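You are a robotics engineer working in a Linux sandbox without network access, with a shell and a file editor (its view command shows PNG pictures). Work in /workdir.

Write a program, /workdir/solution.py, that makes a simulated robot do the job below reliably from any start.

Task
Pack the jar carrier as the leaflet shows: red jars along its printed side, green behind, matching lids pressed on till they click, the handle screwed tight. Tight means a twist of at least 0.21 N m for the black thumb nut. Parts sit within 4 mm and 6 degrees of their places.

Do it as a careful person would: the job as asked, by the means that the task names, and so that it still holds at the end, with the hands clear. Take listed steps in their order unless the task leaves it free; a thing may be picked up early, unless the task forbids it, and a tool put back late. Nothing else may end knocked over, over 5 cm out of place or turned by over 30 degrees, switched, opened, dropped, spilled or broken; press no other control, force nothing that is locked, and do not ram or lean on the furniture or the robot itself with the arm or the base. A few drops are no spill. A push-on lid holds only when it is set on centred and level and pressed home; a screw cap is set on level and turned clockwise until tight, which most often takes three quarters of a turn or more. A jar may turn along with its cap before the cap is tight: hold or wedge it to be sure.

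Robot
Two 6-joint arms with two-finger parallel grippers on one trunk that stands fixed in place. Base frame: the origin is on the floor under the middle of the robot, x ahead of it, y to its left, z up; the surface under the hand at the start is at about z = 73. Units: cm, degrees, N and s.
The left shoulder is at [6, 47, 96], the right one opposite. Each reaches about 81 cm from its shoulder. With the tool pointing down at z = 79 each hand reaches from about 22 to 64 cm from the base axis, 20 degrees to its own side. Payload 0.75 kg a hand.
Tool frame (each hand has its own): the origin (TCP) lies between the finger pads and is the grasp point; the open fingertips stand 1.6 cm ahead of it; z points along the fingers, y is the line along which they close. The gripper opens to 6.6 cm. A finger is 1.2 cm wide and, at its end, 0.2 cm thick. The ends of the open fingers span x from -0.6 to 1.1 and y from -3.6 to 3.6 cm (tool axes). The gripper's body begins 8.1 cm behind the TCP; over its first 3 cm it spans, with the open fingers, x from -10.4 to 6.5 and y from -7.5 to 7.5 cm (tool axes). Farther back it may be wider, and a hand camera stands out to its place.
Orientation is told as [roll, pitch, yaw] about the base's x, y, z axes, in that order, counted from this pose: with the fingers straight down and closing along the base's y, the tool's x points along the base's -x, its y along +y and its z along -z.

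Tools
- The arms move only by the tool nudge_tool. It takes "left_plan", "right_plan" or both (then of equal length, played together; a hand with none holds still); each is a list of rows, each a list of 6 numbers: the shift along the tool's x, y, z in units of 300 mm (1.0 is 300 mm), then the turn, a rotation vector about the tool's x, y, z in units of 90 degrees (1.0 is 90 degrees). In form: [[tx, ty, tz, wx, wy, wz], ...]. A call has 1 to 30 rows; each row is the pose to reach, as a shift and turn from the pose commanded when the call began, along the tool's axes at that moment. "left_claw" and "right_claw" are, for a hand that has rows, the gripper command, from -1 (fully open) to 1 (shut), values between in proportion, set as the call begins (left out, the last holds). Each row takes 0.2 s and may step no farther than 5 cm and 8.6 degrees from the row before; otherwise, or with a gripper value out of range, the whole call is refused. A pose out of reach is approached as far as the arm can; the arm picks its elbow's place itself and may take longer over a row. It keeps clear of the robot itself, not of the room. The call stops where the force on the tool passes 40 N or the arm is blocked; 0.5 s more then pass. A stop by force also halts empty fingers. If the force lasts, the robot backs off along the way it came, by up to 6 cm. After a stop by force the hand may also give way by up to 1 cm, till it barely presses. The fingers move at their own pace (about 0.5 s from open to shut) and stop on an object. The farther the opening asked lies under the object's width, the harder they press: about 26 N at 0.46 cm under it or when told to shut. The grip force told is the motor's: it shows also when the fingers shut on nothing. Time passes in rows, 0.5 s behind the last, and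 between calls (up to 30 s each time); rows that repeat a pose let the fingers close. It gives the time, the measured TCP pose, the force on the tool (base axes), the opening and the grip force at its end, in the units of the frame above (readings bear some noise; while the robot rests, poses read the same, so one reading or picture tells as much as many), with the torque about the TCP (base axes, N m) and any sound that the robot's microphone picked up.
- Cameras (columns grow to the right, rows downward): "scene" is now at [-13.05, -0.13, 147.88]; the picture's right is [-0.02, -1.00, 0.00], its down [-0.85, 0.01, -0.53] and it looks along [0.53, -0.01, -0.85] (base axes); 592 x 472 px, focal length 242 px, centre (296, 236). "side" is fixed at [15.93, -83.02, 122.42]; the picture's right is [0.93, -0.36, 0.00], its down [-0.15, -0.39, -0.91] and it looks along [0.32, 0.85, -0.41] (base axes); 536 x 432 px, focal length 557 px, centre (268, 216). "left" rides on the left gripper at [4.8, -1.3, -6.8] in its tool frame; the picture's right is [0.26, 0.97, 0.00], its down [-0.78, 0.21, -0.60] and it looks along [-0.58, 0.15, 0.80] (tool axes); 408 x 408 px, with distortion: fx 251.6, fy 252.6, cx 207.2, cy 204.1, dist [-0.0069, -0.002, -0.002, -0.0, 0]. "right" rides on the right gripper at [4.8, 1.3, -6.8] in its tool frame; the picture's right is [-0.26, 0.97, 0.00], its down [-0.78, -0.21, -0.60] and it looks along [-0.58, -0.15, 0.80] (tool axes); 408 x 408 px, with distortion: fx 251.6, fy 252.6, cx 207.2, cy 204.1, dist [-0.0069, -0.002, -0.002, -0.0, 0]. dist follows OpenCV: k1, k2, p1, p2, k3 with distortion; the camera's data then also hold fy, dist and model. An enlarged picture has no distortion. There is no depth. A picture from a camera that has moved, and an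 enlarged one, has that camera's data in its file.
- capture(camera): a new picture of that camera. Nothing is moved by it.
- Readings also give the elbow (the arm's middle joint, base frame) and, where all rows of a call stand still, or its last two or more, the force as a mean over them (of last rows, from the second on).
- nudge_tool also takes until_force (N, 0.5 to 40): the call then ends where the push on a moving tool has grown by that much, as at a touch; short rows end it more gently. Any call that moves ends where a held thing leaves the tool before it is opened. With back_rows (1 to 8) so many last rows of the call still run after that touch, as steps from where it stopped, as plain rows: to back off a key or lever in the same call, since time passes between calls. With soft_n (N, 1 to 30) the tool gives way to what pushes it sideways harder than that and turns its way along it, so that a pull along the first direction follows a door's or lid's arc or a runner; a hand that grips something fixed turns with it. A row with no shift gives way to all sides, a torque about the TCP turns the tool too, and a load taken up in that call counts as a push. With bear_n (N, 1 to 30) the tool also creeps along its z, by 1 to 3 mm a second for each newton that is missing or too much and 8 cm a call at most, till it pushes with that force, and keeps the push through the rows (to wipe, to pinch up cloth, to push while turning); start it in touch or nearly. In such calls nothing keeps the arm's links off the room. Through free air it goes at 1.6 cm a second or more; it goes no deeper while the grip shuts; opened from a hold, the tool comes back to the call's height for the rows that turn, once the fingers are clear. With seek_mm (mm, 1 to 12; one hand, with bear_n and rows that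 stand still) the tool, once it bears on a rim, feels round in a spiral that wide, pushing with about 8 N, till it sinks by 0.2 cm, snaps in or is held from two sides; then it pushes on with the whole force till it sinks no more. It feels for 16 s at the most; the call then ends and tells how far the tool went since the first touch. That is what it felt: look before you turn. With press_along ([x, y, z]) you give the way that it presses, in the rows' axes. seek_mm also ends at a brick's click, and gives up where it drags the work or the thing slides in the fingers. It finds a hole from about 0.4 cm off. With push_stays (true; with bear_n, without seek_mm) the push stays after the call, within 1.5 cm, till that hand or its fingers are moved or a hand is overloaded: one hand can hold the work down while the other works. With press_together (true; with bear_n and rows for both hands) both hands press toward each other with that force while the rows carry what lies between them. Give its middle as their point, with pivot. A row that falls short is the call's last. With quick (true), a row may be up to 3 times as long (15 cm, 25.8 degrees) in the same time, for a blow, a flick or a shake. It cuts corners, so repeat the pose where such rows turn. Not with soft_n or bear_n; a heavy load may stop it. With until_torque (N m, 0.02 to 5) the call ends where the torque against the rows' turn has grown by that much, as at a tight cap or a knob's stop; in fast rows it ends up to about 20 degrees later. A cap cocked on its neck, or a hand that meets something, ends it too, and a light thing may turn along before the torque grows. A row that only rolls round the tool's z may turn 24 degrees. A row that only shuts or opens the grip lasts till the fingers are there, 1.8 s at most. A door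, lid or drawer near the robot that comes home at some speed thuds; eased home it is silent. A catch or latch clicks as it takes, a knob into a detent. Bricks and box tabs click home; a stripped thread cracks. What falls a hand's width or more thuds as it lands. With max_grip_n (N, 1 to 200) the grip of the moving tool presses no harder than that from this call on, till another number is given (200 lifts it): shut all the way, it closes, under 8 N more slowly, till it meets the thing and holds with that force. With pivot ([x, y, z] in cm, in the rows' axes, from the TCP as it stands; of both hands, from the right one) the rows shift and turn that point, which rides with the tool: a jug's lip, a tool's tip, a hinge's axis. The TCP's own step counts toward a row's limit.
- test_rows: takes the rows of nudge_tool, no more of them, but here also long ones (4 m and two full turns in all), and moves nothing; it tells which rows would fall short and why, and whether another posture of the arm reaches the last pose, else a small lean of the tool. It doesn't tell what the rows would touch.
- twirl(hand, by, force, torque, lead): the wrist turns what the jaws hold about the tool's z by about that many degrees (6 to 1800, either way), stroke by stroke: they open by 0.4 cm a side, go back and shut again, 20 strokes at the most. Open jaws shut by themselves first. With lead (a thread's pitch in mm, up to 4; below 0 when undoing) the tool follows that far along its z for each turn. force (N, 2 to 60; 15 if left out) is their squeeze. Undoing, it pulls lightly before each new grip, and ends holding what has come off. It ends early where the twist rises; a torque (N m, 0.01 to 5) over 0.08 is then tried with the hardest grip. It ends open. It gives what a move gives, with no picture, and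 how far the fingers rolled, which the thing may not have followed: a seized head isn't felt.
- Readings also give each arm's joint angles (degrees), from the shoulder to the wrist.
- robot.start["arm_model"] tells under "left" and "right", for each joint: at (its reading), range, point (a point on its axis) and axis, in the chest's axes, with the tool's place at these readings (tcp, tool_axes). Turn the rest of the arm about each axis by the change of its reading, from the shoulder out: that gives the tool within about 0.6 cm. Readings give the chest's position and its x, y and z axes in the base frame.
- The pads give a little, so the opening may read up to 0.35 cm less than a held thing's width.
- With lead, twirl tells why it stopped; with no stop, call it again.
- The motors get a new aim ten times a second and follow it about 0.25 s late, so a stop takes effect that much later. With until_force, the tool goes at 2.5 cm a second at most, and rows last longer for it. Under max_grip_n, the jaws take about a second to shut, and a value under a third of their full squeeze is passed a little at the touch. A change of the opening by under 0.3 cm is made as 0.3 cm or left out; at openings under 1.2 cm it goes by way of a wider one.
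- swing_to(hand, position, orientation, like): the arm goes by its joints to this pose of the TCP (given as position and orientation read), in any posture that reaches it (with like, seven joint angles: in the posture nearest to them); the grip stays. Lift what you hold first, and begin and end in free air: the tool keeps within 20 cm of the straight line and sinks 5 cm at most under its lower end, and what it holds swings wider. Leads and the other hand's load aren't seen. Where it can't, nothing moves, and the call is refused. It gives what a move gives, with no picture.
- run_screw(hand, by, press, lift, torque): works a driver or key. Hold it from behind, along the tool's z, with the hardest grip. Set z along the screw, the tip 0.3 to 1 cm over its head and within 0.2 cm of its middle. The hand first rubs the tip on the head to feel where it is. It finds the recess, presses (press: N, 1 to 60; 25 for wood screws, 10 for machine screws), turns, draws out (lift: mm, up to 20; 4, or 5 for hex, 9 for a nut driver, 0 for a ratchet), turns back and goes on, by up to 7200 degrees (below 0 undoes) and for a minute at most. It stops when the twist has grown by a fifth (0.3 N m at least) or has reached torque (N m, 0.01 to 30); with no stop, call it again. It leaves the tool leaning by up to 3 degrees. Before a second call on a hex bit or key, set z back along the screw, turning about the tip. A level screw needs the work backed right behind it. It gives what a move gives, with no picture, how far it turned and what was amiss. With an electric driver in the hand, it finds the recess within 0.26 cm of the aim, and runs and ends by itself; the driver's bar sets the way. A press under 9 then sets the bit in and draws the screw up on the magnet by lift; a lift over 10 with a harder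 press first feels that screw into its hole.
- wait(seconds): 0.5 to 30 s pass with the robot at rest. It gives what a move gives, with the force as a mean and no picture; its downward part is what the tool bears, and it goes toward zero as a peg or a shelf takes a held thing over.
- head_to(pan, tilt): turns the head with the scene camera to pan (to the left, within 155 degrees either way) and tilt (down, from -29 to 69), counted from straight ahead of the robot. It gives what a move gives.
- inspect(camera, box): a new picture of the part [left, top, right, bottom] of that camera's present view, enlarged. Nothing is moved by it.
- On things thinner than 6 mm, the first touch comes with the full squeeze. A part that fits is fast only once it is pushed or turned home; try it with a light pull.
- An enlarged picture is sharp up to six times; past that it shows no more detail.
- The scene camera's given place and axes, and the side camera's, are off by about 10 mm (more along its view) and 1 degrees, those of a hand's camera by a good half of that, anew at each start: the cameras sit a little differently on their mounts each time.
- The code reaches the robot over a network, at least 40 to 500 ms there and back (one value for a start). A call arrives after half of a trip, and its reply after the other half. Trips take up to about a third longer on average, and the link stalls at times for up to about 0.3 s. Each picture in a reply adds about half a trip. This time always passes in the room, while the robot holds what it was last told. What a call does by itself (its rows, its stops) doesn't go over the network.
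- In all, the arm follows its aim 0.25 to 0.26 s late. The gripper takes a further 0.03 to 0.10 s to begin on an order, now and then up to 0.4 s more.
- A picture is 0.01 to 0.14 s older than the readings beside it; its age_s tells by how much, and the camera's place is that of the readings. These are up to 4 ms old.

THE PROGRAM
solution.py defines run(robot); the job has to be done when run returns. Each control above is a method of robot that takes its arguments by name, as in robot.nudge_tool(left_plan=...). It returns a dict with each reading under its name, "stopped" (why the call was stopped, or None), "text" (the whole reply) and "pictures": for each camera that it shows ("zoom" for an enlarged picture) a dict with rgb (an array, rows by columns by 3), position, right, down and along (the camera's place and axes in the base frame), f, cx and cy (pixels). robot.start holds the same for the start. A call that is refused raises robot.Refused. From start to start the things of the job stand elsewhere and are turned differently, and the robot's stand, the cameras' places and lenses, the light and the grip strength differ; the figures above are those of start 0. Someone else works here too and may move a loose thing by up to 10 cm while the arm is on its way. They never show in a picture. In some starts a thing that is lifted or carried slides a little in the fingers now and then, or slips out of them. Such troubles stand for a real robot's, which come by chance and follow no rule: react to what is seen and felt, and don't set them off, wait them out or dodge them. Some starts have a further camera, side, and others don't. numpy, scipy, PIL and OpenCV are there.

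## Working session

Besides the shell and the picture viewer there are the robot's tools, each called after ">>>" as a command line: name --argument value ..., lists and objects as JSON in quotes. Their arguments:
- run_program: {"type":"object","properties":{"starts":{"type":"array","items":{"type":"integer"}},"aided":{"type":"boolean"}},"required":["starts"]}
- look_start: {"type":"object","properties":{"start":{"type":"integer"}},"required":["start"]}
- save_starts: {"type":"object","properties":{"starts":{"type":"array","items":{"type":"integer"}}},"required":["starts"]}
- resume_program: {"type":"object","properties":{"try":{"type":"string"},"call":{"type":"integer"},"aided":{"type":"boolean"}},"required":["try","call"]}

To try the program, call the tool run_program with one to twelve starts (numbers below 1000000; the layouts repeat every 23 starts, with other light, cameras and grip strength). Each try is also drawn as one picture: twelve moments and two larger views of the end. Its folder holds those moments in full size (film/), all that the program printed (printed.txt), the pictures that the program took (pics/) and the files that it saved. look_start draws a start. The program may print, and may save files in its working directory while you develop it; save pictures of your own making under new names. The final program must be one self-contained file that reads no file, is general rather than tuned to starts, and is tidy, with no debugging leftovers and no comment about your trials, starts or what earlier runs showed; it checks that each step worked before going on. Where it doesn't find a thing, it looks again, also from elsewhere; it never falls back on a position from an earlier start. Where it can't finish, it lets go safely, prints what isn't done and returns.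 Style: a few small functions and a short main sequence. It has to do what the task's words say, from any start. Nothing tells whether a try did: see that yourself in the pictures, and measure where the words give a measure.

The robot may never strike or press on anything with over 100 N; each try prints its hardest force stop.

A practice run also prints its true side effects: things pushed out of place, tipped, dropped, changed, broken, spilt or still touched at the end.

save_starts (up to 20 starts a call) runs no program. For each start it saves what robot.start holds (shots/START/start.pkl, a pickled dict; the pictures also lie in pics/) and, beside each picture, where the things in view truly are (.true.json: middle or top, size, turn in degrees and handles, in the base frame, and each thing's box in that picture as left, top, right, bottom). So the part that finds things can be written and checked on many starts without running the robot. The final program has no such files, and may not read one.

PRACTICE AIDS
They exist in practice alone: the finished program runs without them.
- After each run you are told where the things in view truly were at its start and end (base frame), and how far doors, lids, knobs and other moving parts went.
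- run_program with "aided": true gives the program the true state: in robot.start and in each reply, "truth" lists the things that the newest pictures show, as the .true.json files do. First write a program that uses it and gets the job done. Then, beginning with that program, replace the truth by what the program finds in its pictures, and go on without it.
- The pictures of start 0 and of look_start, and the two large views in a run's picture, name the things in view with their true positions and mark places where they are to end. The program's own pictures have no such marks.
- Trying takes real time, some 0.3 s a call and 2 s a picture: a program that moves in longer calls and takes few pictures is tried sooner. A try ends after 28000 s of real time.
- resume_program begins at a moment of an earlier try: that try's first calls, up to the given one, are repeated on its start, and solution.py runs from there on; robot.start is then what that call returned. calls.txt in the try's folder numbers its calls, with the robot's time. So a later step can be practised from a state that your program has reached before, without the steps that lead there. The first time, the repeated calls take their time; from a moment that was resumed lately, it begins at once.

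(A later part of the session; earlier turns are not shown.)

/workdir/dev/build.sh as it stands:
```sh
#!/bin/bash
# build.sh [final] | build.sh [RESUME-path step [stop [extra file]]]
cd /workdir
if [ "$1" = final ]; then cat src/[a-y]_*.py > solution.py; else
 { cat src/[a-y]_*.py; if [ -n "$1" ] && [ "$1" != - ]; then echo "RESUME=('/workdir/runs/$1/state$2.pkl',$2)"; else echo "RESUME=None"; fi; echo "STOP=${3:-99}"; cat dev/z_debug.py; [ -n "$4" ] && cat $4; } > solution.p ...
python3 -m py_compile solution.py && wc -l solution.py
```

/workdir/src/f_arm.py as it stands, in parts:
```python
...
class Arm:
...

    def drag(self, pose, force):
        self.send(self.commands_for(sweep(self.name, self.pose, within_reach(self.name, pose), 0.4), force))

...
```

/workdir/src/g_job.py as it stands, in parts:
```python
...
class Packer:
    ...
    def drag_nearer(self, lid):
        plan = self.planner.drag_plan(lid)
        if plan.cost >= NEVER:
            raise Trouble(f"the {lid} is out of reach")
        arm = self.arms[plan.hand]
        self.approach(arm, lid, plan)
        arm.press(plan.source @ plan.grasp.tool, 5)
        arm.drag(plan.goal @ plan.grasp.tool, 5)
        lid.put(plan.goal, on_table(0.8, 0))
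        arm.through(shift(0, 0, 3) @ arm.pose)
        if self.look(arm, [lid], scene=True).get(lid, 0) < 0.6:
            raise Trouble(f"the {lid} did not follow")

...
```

>>> resume_program --try "021_start13" --call 346 --aided true

```text
start 13: the program ran to its end; ended at 586 s after 1 calls; force stops 0; side effects: none; picture: runs/022_start13/film.png
truly, at the start (base frame, cm): jar carrier middle [52.1, 10.4, 80.5], turned -91.0 degrees; long divider middle [44.0, -13.9, 75.4], turned -69.0 degrees; short divider middle [37.5, -16.3, 75.4], turned -69.0 degrees; short divider middle [40.7, -15.1, 75.4], turned -69.0 degrees; smooth paste jar middle [38.7, 20.5, 76.4], turned -67.0 degrees; smooth paste jar middle [49.4, 27.1, 76.4], turned -82.0 degrees; smooth paste jar middle [64.2, 21.8, 76.4], turned -99.0 degrees; crunchy paste jar middle [38.2, 35.3, 76.4], turned -91.0 degrees; crunchy paste jar middle [51.0, 34.7, 76.4], turned -104.0 degrees; crunchy paste jar middle [68.1, 35.6, 76.4], turned -72.0 degrees; carrier handle middle [53.0, 41.5, 73.8], turned 0.0 degrees; red jar lid middle [55.4, -8.3, 73.7], turned -83.0 degrees; red jar lid middle [52.4, -16.7, 73.7], turned -85.0 degrees; red jar lid middle [52.8, -25.4, 73.7], turned -69.0 degrees; green jar lid middle [63.2, -8.1, 73.7], turned -100.0 degrees; green jar lid middle [60.5, -15.8, 73.7], turned -91.0 degrees
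truly, at the end (base frame, cm): jar carrier middle [40.9, 3.8, 80.5], turned -86.0 degrees; long divider middle [40.9, 3.9, 75.6], turned -87.0 degrees; short divider middle [40.7, 7.2, 75.6], turned -176.0 degrees; short divider middle [41.0, 0.6, 75.6], turned -177.0 degrees; smooth paste jar middle [37.6, 3.7, 77.2], turned -78.0 degrees; smooth paste jar middle [38.0, -3.0, 77.2], turned -92.0 degrees; smooth paste jar middle [37.1, 10.1, 77.2], turned -110.0 degrees; crunchy paste jar middle [44.8, -2.5, 77.2], turned -162.0 degrees; crunchy paste jar middle [44.3, 4.0, 77.2], turned 155.0 degrees; crunchy paste jar middle [43.7, 10.6, 77.2], turned 23.0 degrees; carrier handle middle [53.0, 41.5, 73.8], turned 0.0 degrees; red jar lid middle [55.4, -8.3, 73.7], turned -83.0 degrees; red jar lid middle [52.4, -16.7, 73.7], turned -85.0 degrees; red jar lid middle [52.8, -25.4, 73.7], turned -69.0 degrees; green jar lid middle [63.2, -8.1, 73.7], turned -100.0 degrees; green jar lid middle [44.8, -2.5, 80.3], turned -118.0 degrees
<run_path>.Trouble: the hand met something
calls 413 sim 585.6 real 4
```

```bash
cd /workdir; grep "STEP 10" runs/021_start13/log.txt; dev/build.sh 021_start13 10 12
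```

```text
 346  580.5 STEP 10 green lid
2293 solution.py
```

>>> resume_program --try "021_start13" --call 346 --aided true

```text
start 13: the program ran to its end; ended at 650 s after 46 calls; force stops 0; side effects: pc crunchy2 lid is still touched; picture: runs/023_start13/film.png
truly, at the start (base frame, cm): jar carrier middle [52.1, 10.4, 80.5], turned -91.0 degrees; long divider middle [44.0, -13.9, 75.4], turned -69.0 degrees; short divider middle [37.5, -16.3, 75.4], turned -69.0 degrees; short divider middle [40.7, -15.1, 75.4], turned -69.0 degrees; smooth paste jar middle [38.7, 20.5, 76.4], turned -67.0 degrees; smooth paste jar middle [49.4, 27.1, 76.4], turned -82.0 degrees; smooth paste jar middle [64.2, 21.8, 76.4], turned -99.0 degrees; crunchy paste jar middle [38.2, 35.3, 76.4], turned -91.0 degrees; crunchy paste jar middle [51.0, 34.7, 76.4], turned -104.0 degrees; crunchy paste jar middle [68.1, 35.6, 76.4], turned -72.0 degrees; carrier handle middle [53.0, 41.5, 73.8], turned 0.0 degrees; red jar lid middle [55.4, -8.3, 73.7], turned -83.0 degrees; red jar lid middle [52.4, -16.7, 73.7], turned -85.0 degrees; red jar lid middle [52.8, -25.4, 73.7], turned -69.0 degrees; green jar lid middle [63.2, -8.1, 73.7], turned -100.0 degrees; green jar lid middle [60.5, -15.8, 73.7], turned -91.0 degrees
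truly, at the end (base frame, cm): jar carrier middle [40.9, 3.8, 80.5], turned -86.0 degrees; long divider middle [40.9, 3.9, 75.6], turned -87.0 degrees; short divider middle [40.7, 7.2, 75.6], turned -176.0 degrees; short divider middle [41.1, 0.6, 75.6], turned -177.0 degrees; smooth paste jar middle [37.6, 3.7, 77.2], turned -78.0 degrees; smooth paste jar middle [38.0, -3.0, 77.2], turned -92.0 degrees; smooth paste jar middle [37.1, 10.1, 77.2], turned -110.0 degrees; crunchy paste jar middle [44.8, -2.5, 77.2], turned -162.0 degrees; crunchy paste jar middle [44.3, 4.1, 77.2], turned 155.0 degrees; crunchy paste jar middle [43.7, 10.6, 77.2], turned 23.0 degrees; carrier handle middle [53.0, 41.5, 73.8], turned 0.0 degrees; red jar lid middle [55.4, -8.3, 73.7], turned -83.0 degrees; red jar lid middle [52.4, -16.7, 73.7], turned -85.0 degrees; red jar lid middle [52.8, -25.4, 73.7], turned -69.0 degrees; green jar lid middle [44.3, 4.1, 80.3], turned -21.0 degrees; green jar lid middle [44.8, -2.5, 80.3], turned -118.0 degrees
TypeError: 'numpy.ndarray' object is not callable
calls 392 sim 650.4 real 122
```

```bash
cd /workdir; d=$(ls -d runs/*_start13 | tail -1); echo $d; grep -A14 "DRAG" $d/log.txt | cut -c1-210 | head -50; grep "PRINT\|PICK\|STEP" $d/log.txt | cut -c1-150
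```

```text
runs/023_start13
 385  634.8 DRAG_NEARER green lid
 386  644.1  move r [2, 10, 4] to [ 68.1 -19.2  78. ] lean 27 err [ 0.39 -0.47  0.66] 0.6 dq [-0.49 -0.04 -1.16 -0.09  1.09  0.25] F [-7.1, -2.6, 2.2] w 6.6
 387  644.1   look#18 scene mean 0.93 n5 green lid 1.00 d[-0.03  0.01  0.  ] 
 388  644.1   look#19 right mean 0.96 n1  
 389  647.0  move r [2, 4] to [ 68.09 -19.19  76.4 ] lean 27 err [-0.18  0.11  0.41] 0.2 dq [ 0.14 -1.17  1.62  0.07 -0.66  0.04] F [-2.7, -1.5, 1.2] w 6.6
 390  647.0   look#20 right mean 0.89 n1 green lid 0.89 d[-0.01  0.02  0.01] 
 391  649.0  move r [1, 2] to [ 68.08 -19.17  76.11] lean 27 err [-0.13  0.13  0.07] 0.4 dq [ 0.15 -0.49  0.89 -0.02 -0.51 -0.25] F [-7.0, -2.5, 3.5] w 6.6
 392  650.4  press r 5 err [-0.07  0.16  0.07] 0.4 dq [ 0.13  0.04 -0.26  0.04  0.32 -0.28] F [-6.4, -1.9, 7.4] T [-0.17, -0.16, 0.0] w 6.6
 392  650.4 Traceback (most recent call last): / File "solution.py", line 2279, in run / load_state(p, RESUME[0]); resumed(p, RESUME[1]) / File "solution.py", line 2291, in resumed / if number >= k: p.achieve(n
 392  650.4 PRINT TypeError: 'numpy.ndarray' object is not callable
 392  650.4 PRINT calls 392 sim 650.4 real 122
 350  585.1 STEP 10 green lid
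 350  585.1 PICK green lid right at [63.61 -7.19] cost 13.1 lean 38 tcp [-0.5  0.   1.9]
 385  634.8 STEP 11 green lid
 392  650.4 Traceback (most recent call last): / File "solution.py", line 2279, in run / load_state(p, RESUME[0]); resumed(p, RESUME[1]) / File "solut
 392  650.4 PRINT TypeError: 'numpy.ndarray' object is not callable
 392  650.4 PRINT calls 392 sim 650.4 real 122
```

```bash
cd /workdir; sed -i 's/    def drag(self, pose, force):/    def draw(self, pose, force):\n        """Slides the tool to a pose, pushing down with that force."""/' src/f_arm.py; sed -i 's/arm.drag(plan.goal/arm.draw(plan.goal/' src/g_job.py; dev/build.sh 023_start13 11 12; head -3 runs/023_start13/calls.txt | cut -c1-150; tail -2 runs/023_start13/calls.txt | cut -c1-150
```

```text
2294 solution.py
1 1.2 s head_to
2 3.7 s swing_to
3 5.4 s swing_to
391 649.0 s nudge_tool
392 650.4 s nudge_tool
```

>>> resume_program --try "023_start13" --call 385 --aided true

```text
start 13: the program ran to its end; ended at 693 s after 37 calls; force stops 0; side effects: none; picture: runs/024_start13/film.png
truly, at the start (base frame, cm): jar carrier middle [52.1, 10.4, 80.5], turned -91.0 degrees; long divider middle [44.0, -13.9, 75.4], turned -69.0 degrees; short divider middle [37.5, -16.3, 75.4], turned -69.0 degrees; short divider middle [40.7, -15.1, 75.4], turned -69.0 degrees; smooth paste jar middle [38.7, 20.5, 76.4], turned -67.0 degrees; smooth paste jar middle [49.4, 27.1, 76.4], turned -82.0 degrees; smooth paste jar middle [64.2, 21.8, 76.4], turned -99.0 degrees; crunchy paste jar middle [38.2, 35.3, 76.4], turned -91.0 degrees; crunchy paste jar middle [51.0, 34.7, 76.4], turned -104.0 degrees; crunchy paste jar middle [68.1, 35.6, 76.4], turned -72.0 degrees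; carrier handle middle [53.0, 41.5, 73.8], turned 0.0 degrees; red jar lid middle [55.4, -8.3, 73.7], turned -83.0 degrees; red jar lid middle [52.4, -16.7, 73.7], turned -85.0 degrees; red jar lid middle [52.8, -25.4, 73.7], turned -69.0 degrees; green jar lid middle [63.2, -8.1, 73.7], turned -100.0 degrees; green jar lid middle [60.5, -15.8, 73.7], turned -91.0 degrees
truly, at the end (base frame, cm): jar carrier middle [40.9, 3.8, 80.5], turned -86.0 degrees; long divider middle [40.9, 3.9, 75.6], turned -87.0 degrees; short divider middle [40.7, 7.2, 75.6], turned -176.0 degrees; short divider middle [41.0, 0.6, 75.6], turned -177.0 degrees; smooth paste jar middle [37.6, 3.6, 77.2], turned -78.0 degrees; smooth paste jar middle [38.0, -3.0, 77.2], turned -92.0 degrees; smooth paste jar middle [37.1, 10.1, 77.2], turned -110.0 degrees; crunchy paste jar middle [44.8, -2.5, 77.2], turned -162.0 degrees; crunchy paste jar middle [44.3, 4.1, 77.2], turned 155.0 degrees; crunchy paste jar middle [43.8, 10.5, 77.2], turned 23.0 degrees; carrier handle middle [53.0, 41.5, 73.8], turned 0.0 degrees; red jar lid middle [55.4, -8.3, 73.7], turned -83.0 degrees; red jar lid middle [52.4, -16.7, 73.7], turned -85.0 degrees; red jar lid middle [52.8, -25.4, 73.7], turned -69.0 degrees; green jar lid middle [44.3, 4.1, 80.3], turned -21.0 degrees; green jar lid middle [44.8, -2.5, 80.3], turned -118.0 degrees
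SystemError: STOP
calls 422 sim 692.6 real 91
```

```bash
cd /workdir; d=$(ls -d runs/*_start13 | tail -1); echo $d; grep -A18 "DRAG" $d/log.txt | cut -c1-210 | head -40 | tail -n +8; grep "PRINT\|PICK\|STEP" $d/log.txt | cut -c1-150
```

```text
runs/024_start13
 392  650.3  press r 5 err [-0.09  0.17  0.05] 0.2 dq [ 0.19 -0.22  0.39 -0.15 -0.28  0.07] F [-2.6, 0.5, 5.4] T [-0.18, 0.0, -0.02] w 6.6
 394  656.7  move r [7] to [ 63.44 -18.19  79.17] lean 27 err [-0.34  0.04 -0.63] 0.7 dq [ 0.13  0.34  0.41  0.15 -0.08 -0.41] F [2.0, 1.3, -2.6] w 6.6
 395  656.7   look#4 scene mean 0.92 n5 green lid -1.00 d[-0.  0.  0.] 
 396  656.7   look#5 right mean 0.95 n1 green lid 0.95 d[ 0.42 -0.89  0.  ] 
 396  656.7 PICK green lid right at [ 67.39 -20.45] cost 5.1 lean 33 tcp [-0.42  0.    1.93]
 397  659.8  move r [6] to [ 66.97 -20.45  78.  ] lean 33 err [ 0.02 -0.06  0.29] 0.5 dq [-0.19 -0.53  0.51  0.58 -0.36 -0.43] F [-5.9, -3.3, 2.2] w 6.6
 398  659.8   look#6 scene mean 0.97 n4 green lid 0.91 d[ 0.09 -0.09  0.  ] 
 399  659.8   look#7 right mean 0.94 n1  
 400  662.6  move r [1, 4] to [ 67.04 -20.57  76.4 ] lean 33 err [0.15 0.25 0.16] 0.5 dq [ 0.08  0.22 -0.68  0.28  0.04 -0.09] F [-3.1, -2.1, 1.7] w 6.6
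 401  662.6   look#8 right mean 0.87 n1 green lid 0.87 d[0.01 0.02 0.01] 
 402  664.6  move r [1, 2] to [ 67.03 -20.57  76.4 ] lean 33 err [0.05 0.09 0.13] 0.2 dq [ 0.08  0.03 -0.29 -0.07  0.2   0.16] F [-4.3, -2.6, 1.2] w 6.6
 403  664.6   look#9 right mean 0.97 n1 green lid 0.97 d[-0.01 -0.03  0.  ] 
 385    0.0 STEP 11 green lid
 396  656.7 PICK green lid right at [ 67.39 -20.45] cost 5.1 lean 33 tcp [-0.42  0.    1.93]
 422  692.6 STEP 12 red lid
 422  692.6 PRINT SystemError: STOP
 422  692.6 PRINT calls 422 sim 692.6 real 91
```

```bash
cd /workdir; export OMP_NUM_THREADS=1 OPENBLAS_NUM_THREADS=1; dev/build.sh - 0 99; python3 dev/smoke.py 9 40 200 330 2>&1 | tail -6; cat dev/errs.py
```

```text
2294 solution.py
Looking again: the held thing left the tool
Looking again: the held thing left the tool
Looking again: the held thing left the tool
The carrier is packed.
calls 506 sim 500.0 real 41
import sys,glob,re,numpy as np
for d in sorted(glob.glob(f'runs/{sys.argv[1]}_*')):
    L=open(d+'/log.txt').read().split('\n'); last=[i for i,l in enumerate(L) if 'TRUE carrier [' in l]
    if not last: continue
    out=[]
    for l in L[last[-1]+1:]:
        m=re.search(r'TRUE (.*?) \[(.*?)\]',l)
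        if not m: break
        q=np.array(m[2].split(),float)
        if 'jar' in m[1] and 'lid' not in m[1]:
            c=np.array([3.3*np.sign(q[0]),6.6*round(q[1]/6.6)]); out.append((c[0]<0,c[1],np.linalg.norm(q[:2]-c)))
    f=[l for l in L if 'INSPECT' in l][-1]; f=re.search(r'\] \[(.*)\]',f)[1].split()
    print(d[5:],'true',np.round([o[2] for o in sorted(out)],2),'believed',np.round(np.array(f[3:15],float)*0.4,2).tolist())
```

>>> run_program --starts '[28,38,36,40,24,33,39,23,26,27,35,37]' --aided true

```text
start 28: the program ran to its end; ended at 1363 s after 800 calls; force stops 0; side effects: none; picture: runs/025_start28/film.png
truly, at the start (base frame, cm): jar carrier middle [59.0, 9.0, 80.5], turned -90.0 degrees; long divider middle [48.2, -18.2, 75.4], turned -88.0 degrees; short divider middle [41.2, -18.5, 75.4], turned -88.0 degrees; short divider middle [44.7, -18.4, 75.4], turned -88.0 degrees; smooth paste jar middle [45.3, 25.4, 76.4], turned 27.0 degrees; smooth paste jar middle [54.7, 26.5, 76.4], turned -105.0 degrees; smooth paste jar middle [65.2, 26.9, 76.4], turned -89.0 degrees; crunchy paste jar middle [47.0, 33.8, 76.4], turned -104.0 degrees; crunchy paste jar middle [55.1, 35.6, 76.4], turned 96.0 degrees; crunchy paste jar middle [74.8, 31.3, 76.4], turned 113.0 degrees; carrier handle middle [58.0, 41.5, 73.8], turned 0.0 degrees; red jar lid middle [56.7, -7.3, 73.7], turned -87.0 degrees; red jar lid middle [55.1, -16.1, 73.7], turned 148.0 degrees; red jar lid middle [58.5, -26.1, 73.7], turned -104.0 degrees; green jar lid middle [66.2, -10.3, 73.7], turned -112.0 degrees; green jar lid middle [65.6, -18.3, 73.7], turned -1.0 degrees
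truly, at the end (base frame, cm): jar carrier middle [44.3, 2.5, 80.5], turned -95.0 degrees; long divider middle [44.3, 2.5, 75.6], turned -94.0 degrees; short divider middle [44.6, 5.8, 75.6], turned 175.0 degrees; short divider middle [44.1, -0.8, 75.6], turned 176.0 degrees; smooth paste jar middle [41.1, 2.8, 77.2], turned 7.0 degrees; smooth paste jar middle [41.5, 9.3, 77.2], turned -36.0 degrees; smooth paste jar middle [40.4, -3.9, 77.2], turned -125.0 degrees; crunchy paste jar middle [47.8, 2.3, 77.2], turned -139.0 degrees; crunchy paste jar middle [47.2, -4.3, 77.2], turned 2.0 degrees; crunchy paste jar middle [48.2, 8.8, 77.2], turned 123.0 degrees; carrier handle middle [44.2, 2.4, 85.6], turned -95.0 degrees; red jar lid middle [41.1, 2.8, 80.3], turned -93.0 degrees; red jar lid middle [40.4, -3.9, 80.3], turned 23.0 degrees; red jar lid middle [41.5, 9.3, 80.3], turned 12.0 degrees; green jar lid middle [47.8, 2.3, 80.3], turned -132.0 degrees; green jar lid middle [47.2, -4.3, 80.3], turned 18.0 degrees
Looking again: the carrier has shifted
The carrier is packed.
calls 800 sim 1362.7 real 3129

start 38: the program ran to its end; ended at 1652 s after 814 calls; force stops 0; side effects: none; picture: runs/025_start38/film.png
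truly, at the start (base frame, cm): jar carrier middle [56.7, 7.8, 80.5], turned -89.0 degrees; long divider middle [43.8, -7.5, 75.4], turned -72.0 degrees; short divider middle [37.1, -9.7, 75.4], turned -72.0 degrees; short divider middle [40.5, -8.6, 75.4], turned -72.0 degrees; smooth paste jar middle [44.3, 25.1, 76.4], turned -115.0 degrees; smooth paste jar middle [54.8, 24.7, 76.4], turned -91.0 degrees; smooth paste jar middle [62.9, 25.2, 76.4], turned -85.0 degrees; crunchy paste jar middle [41.3, 33.7, 76.4], turned -74.0 degrees; crunchy paste jar middle [52.0, 34.1, 76.4], turned -111.0 degrees; crunchy paste jar middle [61.3, 35.8, 76.4], turned -78.0 degrees; carrier handle middle [55.6, 42.0, 73.8], turned 1.0 degrees; red jar lid middle [52.5, -9.7, 73.7], turned -87.0 degrees; red jar lid middle [52.5, -17.4, 73.7], turned -101.0 degrees; red jar lid middle [55.0, -25.9, 73.7], turned -70.0 degrees; green jar lid middle [61.5, -8.4, 73.7], turned -99.0 degrees; green jar lid middle [61.1, -16.2, 73.7], turned -85.0 degrees
truly, at the end (base frame, cm): jar carrier middle [44.2, 18.6, 80.5], turned -91.0 degrees; long divider middle [44.2, 18.6, 75.6], turned -90.0 degrees; short divider middle [44.2, 21.9, 75.6], turned -1.0 degrees; short divider middle [44.2, 15.4, 75.6], turned -1.0 degrees; smooth paste jar middle [40.8, 11.8, 77.2], turned -144.0 degrees; smooth paste jar middle [41.0, 18.5, 77.2], turned -137.0 degrees; smooth paste jar middle [40.9, 25.2, 77.2], turned -11.0 degrees; crunchy paste jar middle [47.7, 25.0, 77.2], turned 60.0 degrees; crunchy paste jar middle [47.6, 11.9, 77.2], turned 158.0 degrees; crunchy paste jar middle [47.7, 18.4, 77.2], turned 161.0 degrees; carrier handle middle [44.0, 18.5, 85.6], turned -91.0 degrees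; red jar lid middle [40.8, 11.8, 80.3], turned -147.0 degrees; red jar lid middle [41.0, 18.5, 80.3], turned -12.0 degrees; red jar lid middle [40.9, 25.2, 80.3], turned 123.0 degrees; green jar lid middle [47.6, 11.9, 80.3], turned -70.0 degrees; green jar lid middle [47.7, 18.4, 80.3], turned -10.0 degrees
Looking again: no loose handle is to be seen
Looking again: no loose handle is to be seen
Looking again: no loose handle is to be seen
The carrier is packed.
calls 814 sim 1651.2 real 3414

start 36: the program ran to its end; ended at 1308 s after 723 calls; force stops 0; side effects: none; picture: runs/025_start36/film.png
truly, at the start (base frame, cm): jar carrier middle [52.1, 10.4, 80.5], turned -91.0 degrees; long divider middle [44.0, -13.9, 75.4], turned -69.0 degrees; short divider middle [37.5, -16.3, 75.4], turned -69.0 degrees; short divider middle [40.7, -15.1, 75.4], turned -69.0 degrees; smooth paste jar middle [38.7, 20.5, 76.4], turned -67.0 degrees; smooth paste jar middle [49.4, 27.1, 76.4], turned -82.0 degrees; smooth paste jar middle [64.2, 21.8, 76.4], turned -99.0 degrees; crunchy paste jar middle [38.2, 35.3, 76.4], turned -91.0 degrees; crunchy paste jar middle [51.0, 34.7, 76.4], turned -104.0 degrees; crunchy paste jar middle [68.1, 35.6, 76.4], turned -72.0 degrees; carrier handle middle [53.0, 41.5, 73.8], turned 0.0 degrees; red jar lid middle [55.4, -8.3, 73.7], turned -83.0 degrees; red jar lid middle [52.4, -16.7, 73.7], turned -85.0 degrees; red jar lid middle [52.8, -25.4, 73.7], turned -69.0 degrees; green jar lid middle [63.2, -8.1, 73.7], turned -100.0 degrees; green jar lid middle [60.5, -15.8, 73.7], turned -91.0 degrees
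truly, at the end (base frame, cm): jar carrier middle [40.5, 4.8, 80.5], turned -84.0 degrees; long divider middle [40.5, 4.7, 75.6], turned -84.0 degrees; short divider middle [40.9, 1.4, 75.6], turned -174.0 degrees; short divider middle [40.2, 8.0, 75.6], turned -174.0 degrees; smooth paste jar middle [37.3, 4.5, 77.2], turned -60.0 degrees; smooth paste jar middle [38.1, -2.2, 77.2], turned -105.0 degrees; smooth paste jar middle [36.6, 11.0, 77.2], turned -107.0 degrees; crunchy paste jar middle [44.8, -1.5, 77.2], turned 173.0 degrees; crunchy paste jar middle [43.9, 5.0, 77.2], turned -127.0 degrees; crunchy paste jar middle [43.2, 11.5, 77.2], turned -169.0 degrees; carrier handle middle [40.6, 4.8, 85.6], turned -84.0 degrees; red jar lid middle [36.6, 11.0, 80.3], turned -32.0 degrees; red jar lid middle [38.1, -2.2, 80.3], turned -139.0 degrees; red jar lid middle [37.3, 4.5, 80.3], turned -62.0 degrees; green jar lid middle [43.9, 5.0, 80.3], turned 17.0 degrees; green jar lid middle [44.8, -1.5, 80.3], turned -114.0 degrees
Looking again: the nut can't be put down as it is held
The carrier is packed.
calls 723 sim 1307.7 real 3107

start 40: the program ran to its end; ended at 1317 s after 748 calls; force stops 0; side effects: none; picture: runs/025_start40/film.png
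truly, at the start (base frame, cm): jar carrier middle [52.9, -1.9, 80.5], turned -86.0 degrees; long divider middle [48.0, -30.3, 75.4], turned -89.0 degrees; short divider middle [41.0, -30.4, 75.4], turned -89.0 degrees; short divider middle [44.5, -30.3, 75.4], turned -89.0 degrees; smooth paste jar middle [44.1, 14.2, 76.4], turned -88.0 degrees; smooth paste jar middle [51.3, 15.9, 76.4], turned 4.0 degrees; smooth paste jar middle [58.8, 16.4, 76.4], turned -89.0 degrees; crunchy paste jar middle [39.9, 24.1, 76.4], turned -76.0 degrees; crunchy paste jar middle [50.0, 23.8, 76.4], turned -75.0 degrees; crunchy paste jar middle [70.9, 20.5, 76.4], turned -69.0 degrees; carrier handle middle [51.8, 31.4, 73.8], turned 0.0 degrees; red jar lid middle [54.2, -18.4, 73.7], turned -90.0 degrees; red jar lid middle [55.2, -27.0, 73.7], turned -93.0 degrees; red jar lid middle [54.1, -36.6, 73.7], turned -84.0 degrees; green jar lid middle [62.5, -18.3, 73.7], turned -90.0 degrees; green jar lid middle [62.5, -26.6, 73.7], turned -90.0 degrees
truly, at the end (base frame, cm): jar carrier middle [39.0, -3.1, 80.5], turned -88.0 degrees; long divider middle [39.0, -3.0, 75.6], turned -88.0 degrees; short divider middle [38.9, 0.3, 75.6], turned -179.0 degrees; short divider middle [39.1, -6.3, 75.6], turned -178.0 degrees; smooth paste jar middle [35.5, 3.5, 77.2], turned 33.0 degrees; smooth paste jar middle [35.7, -3.1, 77.2], turned -25.0 degrees; smooth paste jar middle [36.0, -9.8, 77.2], turned -133.0 degrees; crunchy paste jar middle [42.2, -3.0, 77.2], turned -152.0 degrees; crunchy paste jar middle [42.5, -9.6, 77.2], turned -148.0 degrees; crunchy paste jar middle [42.0, 3.8, 77.2], turned -23.0 degrees; carrier handle middle [38.9, -3.1, 85.6], turned -89.0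 degrees; red jar lid middle [35.7, -3.1, 80.3], turned -60.0 degrees; red jar lid middle [36.0, -9.8, 80.3], turned -152.0 degrees; red jar lid middle [35.5, 3.5, 80.3], turned 23.0 degrees; green jar lid middle [42.2, -3.0, 80.3], turned -28.0 degrees; green jar lid middle [42.5, -9.5, 80.3], turned -163.0 degrees
Looking again: the green jar is not where it was
The carrier is packed.
calls 748 sim 1316.6 real 3170

start 24: the program ran to its end; ended at 1654 s after 815 calls; force stops 0; side effects: none; picture: runs/025_start24/film.png
truly, at the start (base frame, cm): jar carrier middle [57.3, 3.9, 80.5], turned -91.0 degrees; long divider middle [42.0, -23.2, 75.4], turned -86.0 degrees; short divider middle [35.0, -23.7, 75.4], turned -86.0 degrees; short divider middle [38.5, -23.4, 75.4], turned -86.0 degrees; smooth paste jar middle [41.4, 16.2, 76.4], turned -115.0 degrees; smooth paste jar middle [52.3, 20.3, 76.4], turned -95.0 degrees; smooth paste jar middle [63.6, 20.7, 76.4], turned -98.0 degrees; crunchy paste jar middle [41.7, 27.9, 76.4], turned -123.0 degrees; crunchy paste jar middle [51.0, 28.9, 76.4], turned -82.0 degrees; crunchy paste jar middle [69.2, 30.1, 76.4], turned -73.0 degrees; carrier handle middle [51.0, 34.9, 73.8], turned 2.0 degrees; red jar lid middle [52.2, -13.1, 73.7], turned -83.0 degrees; red jar lid middle [49.5, -20.3, 73.7], turned -87.0 degrees; red jar lid middle [53.8, -27.6, 73.7], turned -89.0 degrees; green jar lid middle [63.0, -13.2, 73.7], turned 24.0 degrees; green jar lid middle [65.8, -22.4, 73.7], turned -100.0 degrees
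truly, at the end (base frame, cm): jar carrier middle [41.0, 0.4, 80.5], turned -86.0 degrees; long divider middle [41.0, 0.3, 75.6], turned -86.0 degrees; short divider middle [40.8, 3.6, 75.6], turned -176.0 degrees; short divider middle [41.3, -3.0, 75.6], turned 179.0 degrees; smooth paste jar middle [37.9, 0.1, 77.2], turned -97.0 degrees; smooth paste jar middle [38.1, -6.6, 77.2], turned -105.0 degrees; smooth paste jar middle [37.3, 6.7, 77.2], turned -109.0 degrees; crunchy paste jar middle [44.7, -5.9, 77.2], turned 151.0 degrees; crunchy paste jar middle [44.5, 0.7, 77.2], turned -138.0 degrees; crunchy paste jar middle [43.8, 7.2, 77.2], turned -21.0 degrees; carrier handle middle [41.0, 0.5, 85.6], turned -86.0 degrees; red jar lid middle [37.3, 6.7, 80.3], turned -139.0 degrees; red jar lid middle [38.1, -6.6, 80.3], turned -173.0 degrees; red jar lid middle [37.9, 0.1, 80.3], turned -55.0 degrees; green jar lid middle [44.7, -5.9, 80.3], turned -32.0 degrees; green jar lid middle [44.5, 0.7, 80.3], turned -36.0 degrees
Trying again: the long divider did not go home
Looking again: the short divider is not where it was
Looking again: the green jar is not where it was
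The carrier is packed.
calls 815 sim 1653.2 real 3423

start 33: the program ran to its end; ended at 1114 s after 666 calls; force stops 0; side effects: none; picture: runs/025_start33/film.png
truly, at the start (base frame, cm): jar carrier middle [54.3, -1.5, 80.5], turned -91.0 degrees; long divider middle [45.0, -28.3, 75.4], turned -91.0 degrees; short divider middle [38.0, -28.1, 75.4], turned -91.0 degrees; short divider middle [41.5, -28.2, 75.4], turned -91.0 degrees; smooth paste jar middle [40.0, 3.4, 76.4], turned -57.0 degrees; smooth paste jar middle [50.4, 16.6, 76.4], turned 114.0 degrees; smooth paste jar middle [60.5, 14.6, 76.4], turned -95.0 degrees; crunchy paste jar middle [39.9, 23.9, 76.4], turned -95.0 degrees; crunchy paste jar middle [50.4, 25.7, 76.4], turned -91.0 degrees; crunchy paste jar middle [63.1, 25.2, 76.4], turned 177.0 degrees; carrier handle middle [53.0, 31.5, 73.8], turned 0.0 degrees; red jar lid middle [55.5, -17.5, 73.7], turned -91.0 degrees; red jar lid middle [51.9, -27.2, 73.7], turned -92.0 degrees; red jar lid middle [51.9, -35.7, 73.7], turned -100.0 degrees; green jar lid middle [62.5, -18.3, 73.7], turned -90.0 degrees; green jar lid middle [60.6, -26.9, 73.7], turned -88.0 degrees
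truly, at the end (base frame, cm): jar carrier middle [40.4, -1.8, 80.5], turned -94.0 degrees; long divider middle [40.4, -1.8, 75.6], turned -94.0 degrees; short divider middle [40.6, 1.5, 75.6], turned 176.0 degrees; short divider middle [40.3, -5.0, 75.6], turned 176.0 degrees; smooth paste jar middle [37.7, 5.1, 77.2], turned 29.0 degrees; smooth paste jar middle [37.1, -1.5, 77.2], turned 95.0 degrees; smooth paste jar middle [36.8, -8.2, 77.2], turned -114.0 degrees; crunchy paste jar middle [43.9, -2.0, 77.2], turned -129.0 degrees; crunchy paste jar middle [44.1, 4.6, 77.2], turned -95.0 degrees; crunchy paste jar middle [43.4, -8.6, 77.2], turned 98.0 degrees; carrier handle middle [40.3, -1.6, 85.6], turned -94.0 degrees; red jar lid middle [37.1, -1.5, 80.3], turned -80.0 degrees; red jar lid middle [36.8, -8.2, 80.3], turned -156.0 degrees; red jar lid middle [37.7, 5.1, 80.3], turned -14.0 degrees; green jar lid middle [43.9, -2.0, 80.3], turned -79.0 degrees; green jar lid middle [43.4, -8.6, 80.3], turned -47.0 degrees
The carrier is packed.
calls 666 sim 1113.8 real 2784

start 39: the program ran to its end; ended at 1344 s after 702 calls; force stops 0; side effects: none; picture: runs/025_start39/film.png
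truly, at the start (base frame, cm): jar carrier middle [50.6, -1.4, 80.5], turned -82.0 degrees; long divider middle [44.3, -25.0, 75.4], turned -108.0 degrees; short divider middle [37.7, -22.8, 75.4], turned -108.0 degrees; short divider middle [41.0, -23.9, 75.4], turned -108.0 degrees; smooth paste jar middle [41.3, 16.9, 76.4], turned -103.0 degrees; smooth paste jar middle [53.7, 15.2, 76.4], turned -86.0 degrees; smooth paste jar middle [63.6, 8.3, 76.4], turned -93.0 degrees; crunchy paste jar middle [42.7, 24.9, 76.4], turned -89.0 degrees; crunchy paste jar middle [50.9, 24.7, 76.4], turned 89.0 degrees; crunchy paste jar middle [58.2, 22.5, 76.4], turned -94.0 degrees; carrier handle middle [53.3, 31.5, 73.8], turned -2.0 degrees; red jar lid middle [53.7, -19.8, 73.7], turned -89.0 degrees; red jar lid middle [54.2, -27.2, 73.7], turned -86.0 degrees; red jar lid middle [55.6, -34.3, 73.7], turned 2.0 degrees; green jar lid middle [61.6, -19.0, 73.7], turned 68.0 degrees; green jar lid middle [63.6, -26.9, 73.7], turned -95.0 degrees
truly, at the end (base frame, cm): jar carrier middle [40.1, -1.4, 80.5], turned -86.0 degrees; long divider middle [40.2, -1.5, 75.6], turned -86.0 degrees; short divider middle [40.0, 1.7, 75.6], turned -175.0 degrees; short divider middle [40.4, -4.8, 75.6], turned -177.0 degrees; smooth paste jar middle [36.7, -1.6, 77.2], turned -85.0 degrees; smooth paste jar middle [37.4, -8.4, 77.2], turned -96.0 degrees; smooth paste jar middle [36.5, 5.0, 77.2], turned -116.0 degrees; crunchy paste jar middle [42.9, 5.3, 77.2], turned -70.0 degrees; crunchy paste jar middle [43.4, -1.2, 77.2], turned 62.0 degrees; crunchy paste jar middle [43.7, -8.0, 77.2], turned -133.0 degrees; carrier handle middle [40.2, -1.5, 85.6], turned -86.0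 degrees; red jar lid middle [37.4, -8.4, 80.3], turned -175.0 degrees; red jar lid middle [36.7, -1.6, 80.3], turned -22.0 degrees; red jar lid middle [36.5, 5.0, 80.3], turned 21.0 degrees; green jar lid middle [43.7, -8.0, 80.3], turned 13.0 degrees; green jar lid middle [43.4, -1.2, 80.3], turned -31.0 degrees
Looking again: stopped in row 6 (right hand): the held thing left the tool; the commanded 
Looking again: stopped in row 5 (left hand): the held thing left the tool; the commanded p
Trying again: the red lid has shifted
The carrier is packed.
calls 702 sim 1343.8 real 3090

start 23: the program ran to its end; ended at 1122 s after 635 calls; force stops 0; side effects: none; picture: runs/025_start23/film.png
truly, at the start (base frame, cm): jar carrier middle [54.0, -1.0, 80.5], turned -90.0 degrees; long divider middle [46.9, -26.4, 75.4], turned -88.0 degrees; short divider middle [39.9, -26.6, 75.4], turned -88.0 degrees; short divider middle [43.4, -26.5, 75.4], turned -88.0 degrees; smooth paste jar middle [39.7, 14.7, 76.4], turned 81.0 degrees; smooth paste jar middle [49.1, 17.3, 76.4], turned -91.0 degrees; smooth paste jar middle [61.2, 15.3, 76.4], turned -95.0 degrees; crunchy paste jar middle [41.9, 25.0, 76.4], turned -94.0 degrees; crunchy paste jar middle [51.5, 25.4, 76.4], turned -117.0 degrees; crunchy paste jar middle [61.7, 23.0, 76.4], turned 5.0 degrees; carrier handle middle [55.6, 31.7, 73.8], turned -1.0 degrees; red jar lid middle [53.4, -17.6, 73.7], turned -77.0 degrees; red jar lid middle [40.8, -14.7, 73.7], turned -100.0 degrees; red jar lid middle [53.7, -35.2, 73.7], turned -87.0 degrees; green jar lid middle [61.6, -17.0, 73.7], turned -95.0 degrees; green jar lid middle [54.3, -27.2, 73.7], turned -90.0 degrees
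truly, at the end (base frame, cm): jar carrier middle [42.2, -0.9, 80.5], turned -91.0 degrees; long divider middle [42.2, -0.9, 75.6], turned -92.0 degrees; short divider middle [42.1, -4.3, 75.6], turned 178.0 degrees; short divider middle [42.4, 2.5, 75.6], turned 178.0 degrees; smooth paste jar middle [39.2, 5.9, 77.2], turned 170.0 degrees; smooth paste jar middle [39.1, -0.7, 77.2], turned -93.0 degrees; smooth paste jar middle [39.0, -7.4, 77.2], turned -94.0 degrees; crunchy paste jar middle [45.7, 5.6, 77.2], turned -66.0 degrees; crunchy paste jar middle [45.6, -1.1, 77.2], turned -133.0 degrees; crunchy paste jar middle [45.5, -7.7, 77.2], turned -40.0 degrees; carrier handle middle [55.0, 33.4, 74.1], turned 1.0 degrees; red jar lid middle [39.1, -0.7, 80.3], turned -33.0 degrees; red jar lid middle [39.2, 5.9, 80.3], turned 63.0 degrees; red jar lid middle [39.0, -7.4, 80.3], turned -146.0 degrees; green jar lid middle [45.6, -1.1, 80.3], turned -37.0 degrees; green jar lid middle [45.5, -7.7, 80.3], turned -91.0 degrees
Looking again: stopped in row 7 (left hand): the held thing left the tool; the commanded p
Looking again: the green jar is not where it was
Looking again: stopped in row 5 (left hand): the held thing left the tool; the commanded p
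Looking again: stopped in row 5 (left hand): the held thing left the tool; the commanded p
Looking again: no loose handle is to be seen
Looking again: no loose handle is to be seen
Looking again: no loose handle is to be seen
Looking again: no loose handle is to be seen
Looking again: no loose handle is to be seen
Looking again: no loose handle is to be seen
Giving up: the handle could not be packed
Not done: handle, nut, nut
calls 635 sim 1121.5 real 2687

start 26: the program ran to its end; ended at 1644 s after 740 calls; force stops 0; side effects: none; picture: runs/025_start26/film.png
truly, at the start (base frame, cm): jar carrier middle [56.4, -6.3, 80.5], turned -93.0 degrees; long divider middle [43.7, -33.0, 75.4], turned -85.0 degrees; short divider middle [36.8, -33.6, 75.4], turned -85.0 degrees; short divider middle [40.3, -33.3, 75.4], turned -85.0 degrees; smooth paste jar middle [40.4, 11.9, 76.4], turned -96.0 degrees; smooth paste jar middle [41.1, 2.2, 76.4], turned 90.0 degrees; smooth paste jar middle [50.0, 10.5, 76.4], turned -105.0 degrees; crunchy paste jar middle [45.9, 19.4, 76.4], turned -95.0 degrees; crunchy paste jar middle [59.2, 11.0, 76.4], turned -58.0 degrees; crunchy paste jar middle [70.5, 19.0, 76.4], turned -98.0 degrees; carrier handle middle [48.0, 25.2, 73.8], turned 0.0 degrees; red jar lid middle [55.1, -22.9, 73.7], turned -76.0 degrees; red jar lid middle [50.7, -31.6, 73.7], turned -93.0 degrees; red jar lid middle [53.5, -39.1, 73.7], turned -88.0 degrees; green jar lid middle [62.5, -23.3, 73.7], turned -90.0 degrees; green jar lid middle [58.1, -31.2, 73.7], turned -97.0 degrees
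truly, at the end (base frame, cm): jar carrier middle [40.1, -2.7, 80.5], turned -95.0 degrees; long divider middle [40.1, -2.8, 75.6], turned -95.0 degrees; short divider middle [40.5, 0.5, 75.6], turned 174.0 degrees; short divider middle [39.9, -6.0, 75.6], turned 175.0 degrees; smooth paste jar middle [37.4, 4.2, 77.2], turned 7.0 degrees; smooth paste jar middle [36.8, -2.4, 77.2], turned 100.0 degrees; smooth paste jar middle [36.4, -9.1, 77.2], turned -64.0 degrees; crunchy paste jar middle [43.5, -2.9, 77.2], turned -146.0 degrees; crunchy paste jar middle [43.0, -9.5, 77.2], turned -124.0 degrees; crunchy paste jar middle [44.2, 3.6, 77.2], turned -43.0 degrees; carrier handle middle [40.1, -2.8, 85.6], turned -95.0 degrees; red jar lid middle [36.4, -9.1, 80.3], turned -154.0 degrees; red jar lid middle [36.8, -2.4, 80.3], turned -114.0 degrees; red jar lid middle [37.4, 4.2, 80.3], turned 12.0 degrees; green jar lid middle [43.5, -2.9, 80.3], turned 9.0 degrees; green jar lid middle [43.0, -9.5, 80.3], turned -43.0 degrees
Looking again: the nut is not where it was
The carrier is packed.
calls 740 sim 1642.5 real 3388

start 27: the program ran to its end; ended at 1180 s after 698 calls; force stops 0; side effects: none; picture: runs/025_start27/film.png
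truly, at the start (base frame, cm): jar carrier middle [49.9, -0.6, 80.5], turned -84.0 degrees; long divider middle [44.1, -27.9, 75.4], turned -72.0 degrees; short divider middle [37.4, -30.1, 75.4], turned -72.0 degrees; short divider middle [40.7, -29.0, 75.4], turned -72.0 degrees; smooth paste jar middle [36.1, 10.0, 76.4], turned -98.0 degrees; smooth paste jar middle [63.5, 4.5, 76.4], turned -114.0 degrees; smooth paste jar middle [60.7, 17.0, 76.4], turned 175.0 degrees; crunchy paste jar middle [44.8, 20.0, 76.4], turned -86.0 degrees; crunchy paste jar middle [53.0, 23.1, 76.4], turned 61.0 degrees; crunchy paste jar middle [67.4, 25.9, 76.4], turned -80.0 degrees; carrier handle middle [50.6, 31.7, 73.8], turned 0.0 degrees; red jar lid middle [53.6, -18.2, 73.7], turned -64.0 degrees; red jar lid middle [55.6, -27.7, 73.7], turned -86.0 degrees; red jar lid middle [53.4, -35.9, 73.7], turned -94.0 degrees; green jar lid middle [64.2, -13.9, 73.7], turned -94.0 degrees; green jar lid middle [63.7, -27.5, 73.7], turned 110.0 degrees
truly, at the end (base frame, cm): jar carrier middle [40.5, -0.2, 80.5], turned -85.0 degrees; long divider middle [40.5, -0.1, 75.6], turned -85.0 degrees; short divider middle [40.3, 3.2, 75.6], turned -176.0 degrees; short divider middle [40.8, -3.3, 75.6], turned -176.0 degrees; smooth paste jar middle [37.1, -0.5, 77.2], turned -93.0 degrees; smooth paste jar middle [36.7, 6.2, 77.2], turned -95.0 degrees; smooth paste jar middle [37.8, -7.0, 77.2], turned 167.0 degrees; crunchy paste jar middle [43.8, 0.1, 77.2], turned -81.0 degrees; crunchy paste jar middle [44.5, -6.5, 77.2], turned -8.0 degrees; crunchy paste jar middle [43.2, 6.7, 77.2], turned -46.0 degrees; carrier handle middle [40.5, -0.3, 85.6], turned -85.0 degrees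; red jar lid middle [37.8, -7.0, 80.3], turned -120.0 degrees; red jar lid middle [37.1, -0.5, 80.3], turned -51.0 degrees; red jar lid middle [36.7, 6.2, 80.3], turned 16.0 degrees; green jar lid middle [43.8, 0.1, 80.3], turned 0.0 degrees; green jar lid middle [44.5, -6.5, 80.3], turned 144.0 degrees
Looking again: stopped in row 6 (left hand): the held thing left the tool; the commanded p
The carrier is packed.
calls 698 sim 1179.5 real 2826

start 35: the program ran to its end; ended at 1064 s after 633 calls; force stops 0; side effects: none; picture: runs/025_start35/film.png
truly, at the start (base frame, cm): jar carrier middle [51.9, 2.9, 80.5], turned -88.0 degrees; long divider middle [44.0, -22.9, 75.4], turned -107.0 degrees; short divider middle [37.3, -20.9, 75.4], turned -107.0 degrees; short divider middle [40.7, -21.9, 75.4], turned -107.0 degrees; smooth paste jar middle [45.3, 21.0, 76.4], turned -85.0 degrees; smooth paste jar middle [53.1, 19.8, 76.4], turned -80.0 degrees; smooth paste jar middle [61.0, 21.4, 76.4], turned -82.0 degrees; crunchy paste jar middle [38.7, 29.1, 76.4], turned -95.0 degrees; crunchy paste jar middle [49.6, 30.4, 76.4], turned -78.0 degrees; crunchy paste jar middle [68.1, 30.7, 76.4], turned -86.0 degrees; carrier handle middle [54.8, 36.4, 73.8], turned -1.0 degrees; red jar lid middle [55.2, -13.8, 73.7], turned -86.0 degrees; red jar lid middle [51.5, -21.8, 73.7], turned -97.0 degrees; red jar lid middle [53.6, -30.7, 73.7], turned 137.0 degrees; green jar lid middle [64.0, -13.2, 73.7], turned -83.0 degrees; green jar lid middle [64.4, -21.2, 73.7], turned -83.0 degrees
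truly, at the end (base frame, cm): jar carrier middle [40.7, -0.2, 80.5], turned -91.0 degrees; long divider middle [40.7, -0.1, 75.6], turned -90.0 degrees; short divider middle [40.7, 3.2, 75.6], turned 179.0 degrees; short divider middle [40.6, -3.5, 75.6], turned 180.0 degrees; smooth paste jar middle [37.5, -0.2, 77.2], turned -100.0 degrees; smooth paste jar middle [37.4, -7.0, 77.2], turned -109.0 degrees; smooth paste jar middle [37.6, 6.4, 77.2], turned 23.0 degrees; crunchy paste jar middle [44.1, 6.4, 77.2], turned -66.0 degrees; crunchy paste jar middle [44.0, -0.1, 77.2], turned -153.0 degrees; crunchy paste jar middle [44.0, -6.9, 77.2], turned -161.0 degrees; carrier handle middle [40.7, -0.3, 85.6], turned -91.0 degrees; red jar lid middle [37.6, 6.4, 80.3], turned -40.0 degrees; red jar lid middle [37.4, -7.0, 80.3], turned -142.0 degrees; red jar lid middle [37.5, -0.2, 80.3], turned 152.0 degrees; green jar lid middle [44.0, -6.9, 80.3], turned -128.0 degrees; green jar lid middle [44.0, -0.1, 80.3], turned 22.0 degrees
The carrier is packed.
calls 633 sim 1064.1 real 2682

start 37: the program ran to its end; ended at 1367 s after 633 calls; force stops 0; side effects: none; picture: runs/025_start37/film.png
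truly, at the start (base frame, cm): jar carrier middle [57.5, -1.4, 80.5], turned -95.0 degrees; long divider middle [47.9, -25.2, 75.4], turned -94.0 degrees; short divider middle [40.9, -24.7, 75.4], turned -94.0 degrees; short divider middle [44.4, -24.9, 75.4], turned -94.0 degrees; smooth paste jar middle [42.7, 14.8, 76.4], turned -70.0 degrees; smooth paste jar middle [53.9, 17.3, 76.4], turned -93.0 degrees; smooth paste jar middle [64.2, 17.3, 76.4], turned -89.0 degrees; crunchy paste jar middle [36.3, 23.2, 76.4], turned -99.0 degrees; crunchy paste jar middle [45.8, 22.6, 76.4], turned -99.0 degrees; crunchy paste jar middle [60.8, 24.6, 76.4], turned -90.0 degrees; carrier handle middle [54.0, 30.4, 73.8], turned -2.0 degrees; red jar lid middle [55.0, -18.9, 73.7], turned -91.0 degrees; red jar lid middle [54.8, -26.6, 73.7], turned -92.0 degrees; red jar lid middle [55.2, -36.6, 73.7], turned -92.0 degrees; green jar lid middle [62.3, -18.3, 73.7], turned -92.0 degrees; green jar lid middle [62.0, -27.0, 73.7], turned -92.0 degrees
truly, at the end (base frame, cm): jar carrier middle [40.3, -1.5, 80.5], turned -94.0 degrees; long divider middle [40.3, -1.6, 75.6], turned -94.0 degrees; short divider middle [40.1, -4.9, 75.6], turned -4.0 degrees; short divider middle [40.5, 1.7, 75.6], turned -5.0 degrees; smooth paste jar middle [37.1, -1.2, 77.2], turned -58.0 degrees; smooth paste jar middle [36.6, -8.0, 77.2], turned -112.0 degrees; smooth paste jar middle [37.6, 5.4, 77.2], turned -94.0 degrees; crunchy paste jar middle [43.2, -8.5, 77.2], turned -163.0 degrees; crunchy paste jar middle [43.8, -1.7, 77.2], turned -118.0 degrees; crunchy paste jar middle [44.2, 4.9, 77.2], turned 131.0 degrees; carrier handle middle [40.3, -1.5, 85.6], turned -94.0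 degrees; red jar lid middle [36.6, -8.0, 80.3], turned -171.0 degrees; red jar lid middle [37.1, -1.2, 80.3], turned -81.0 degrees; red jar lid middle [37.6, 5.4, 80.3], turned 9.0 degrees; green jar lid middle [43.8, -1.7, 80.3], turned 9.0 degrees; green jar lid middle [43.2, -8.5, 80.3], turned -171.0 degrees
The carrier is packed.
calls 633 sim 1366.3 real 3032
```

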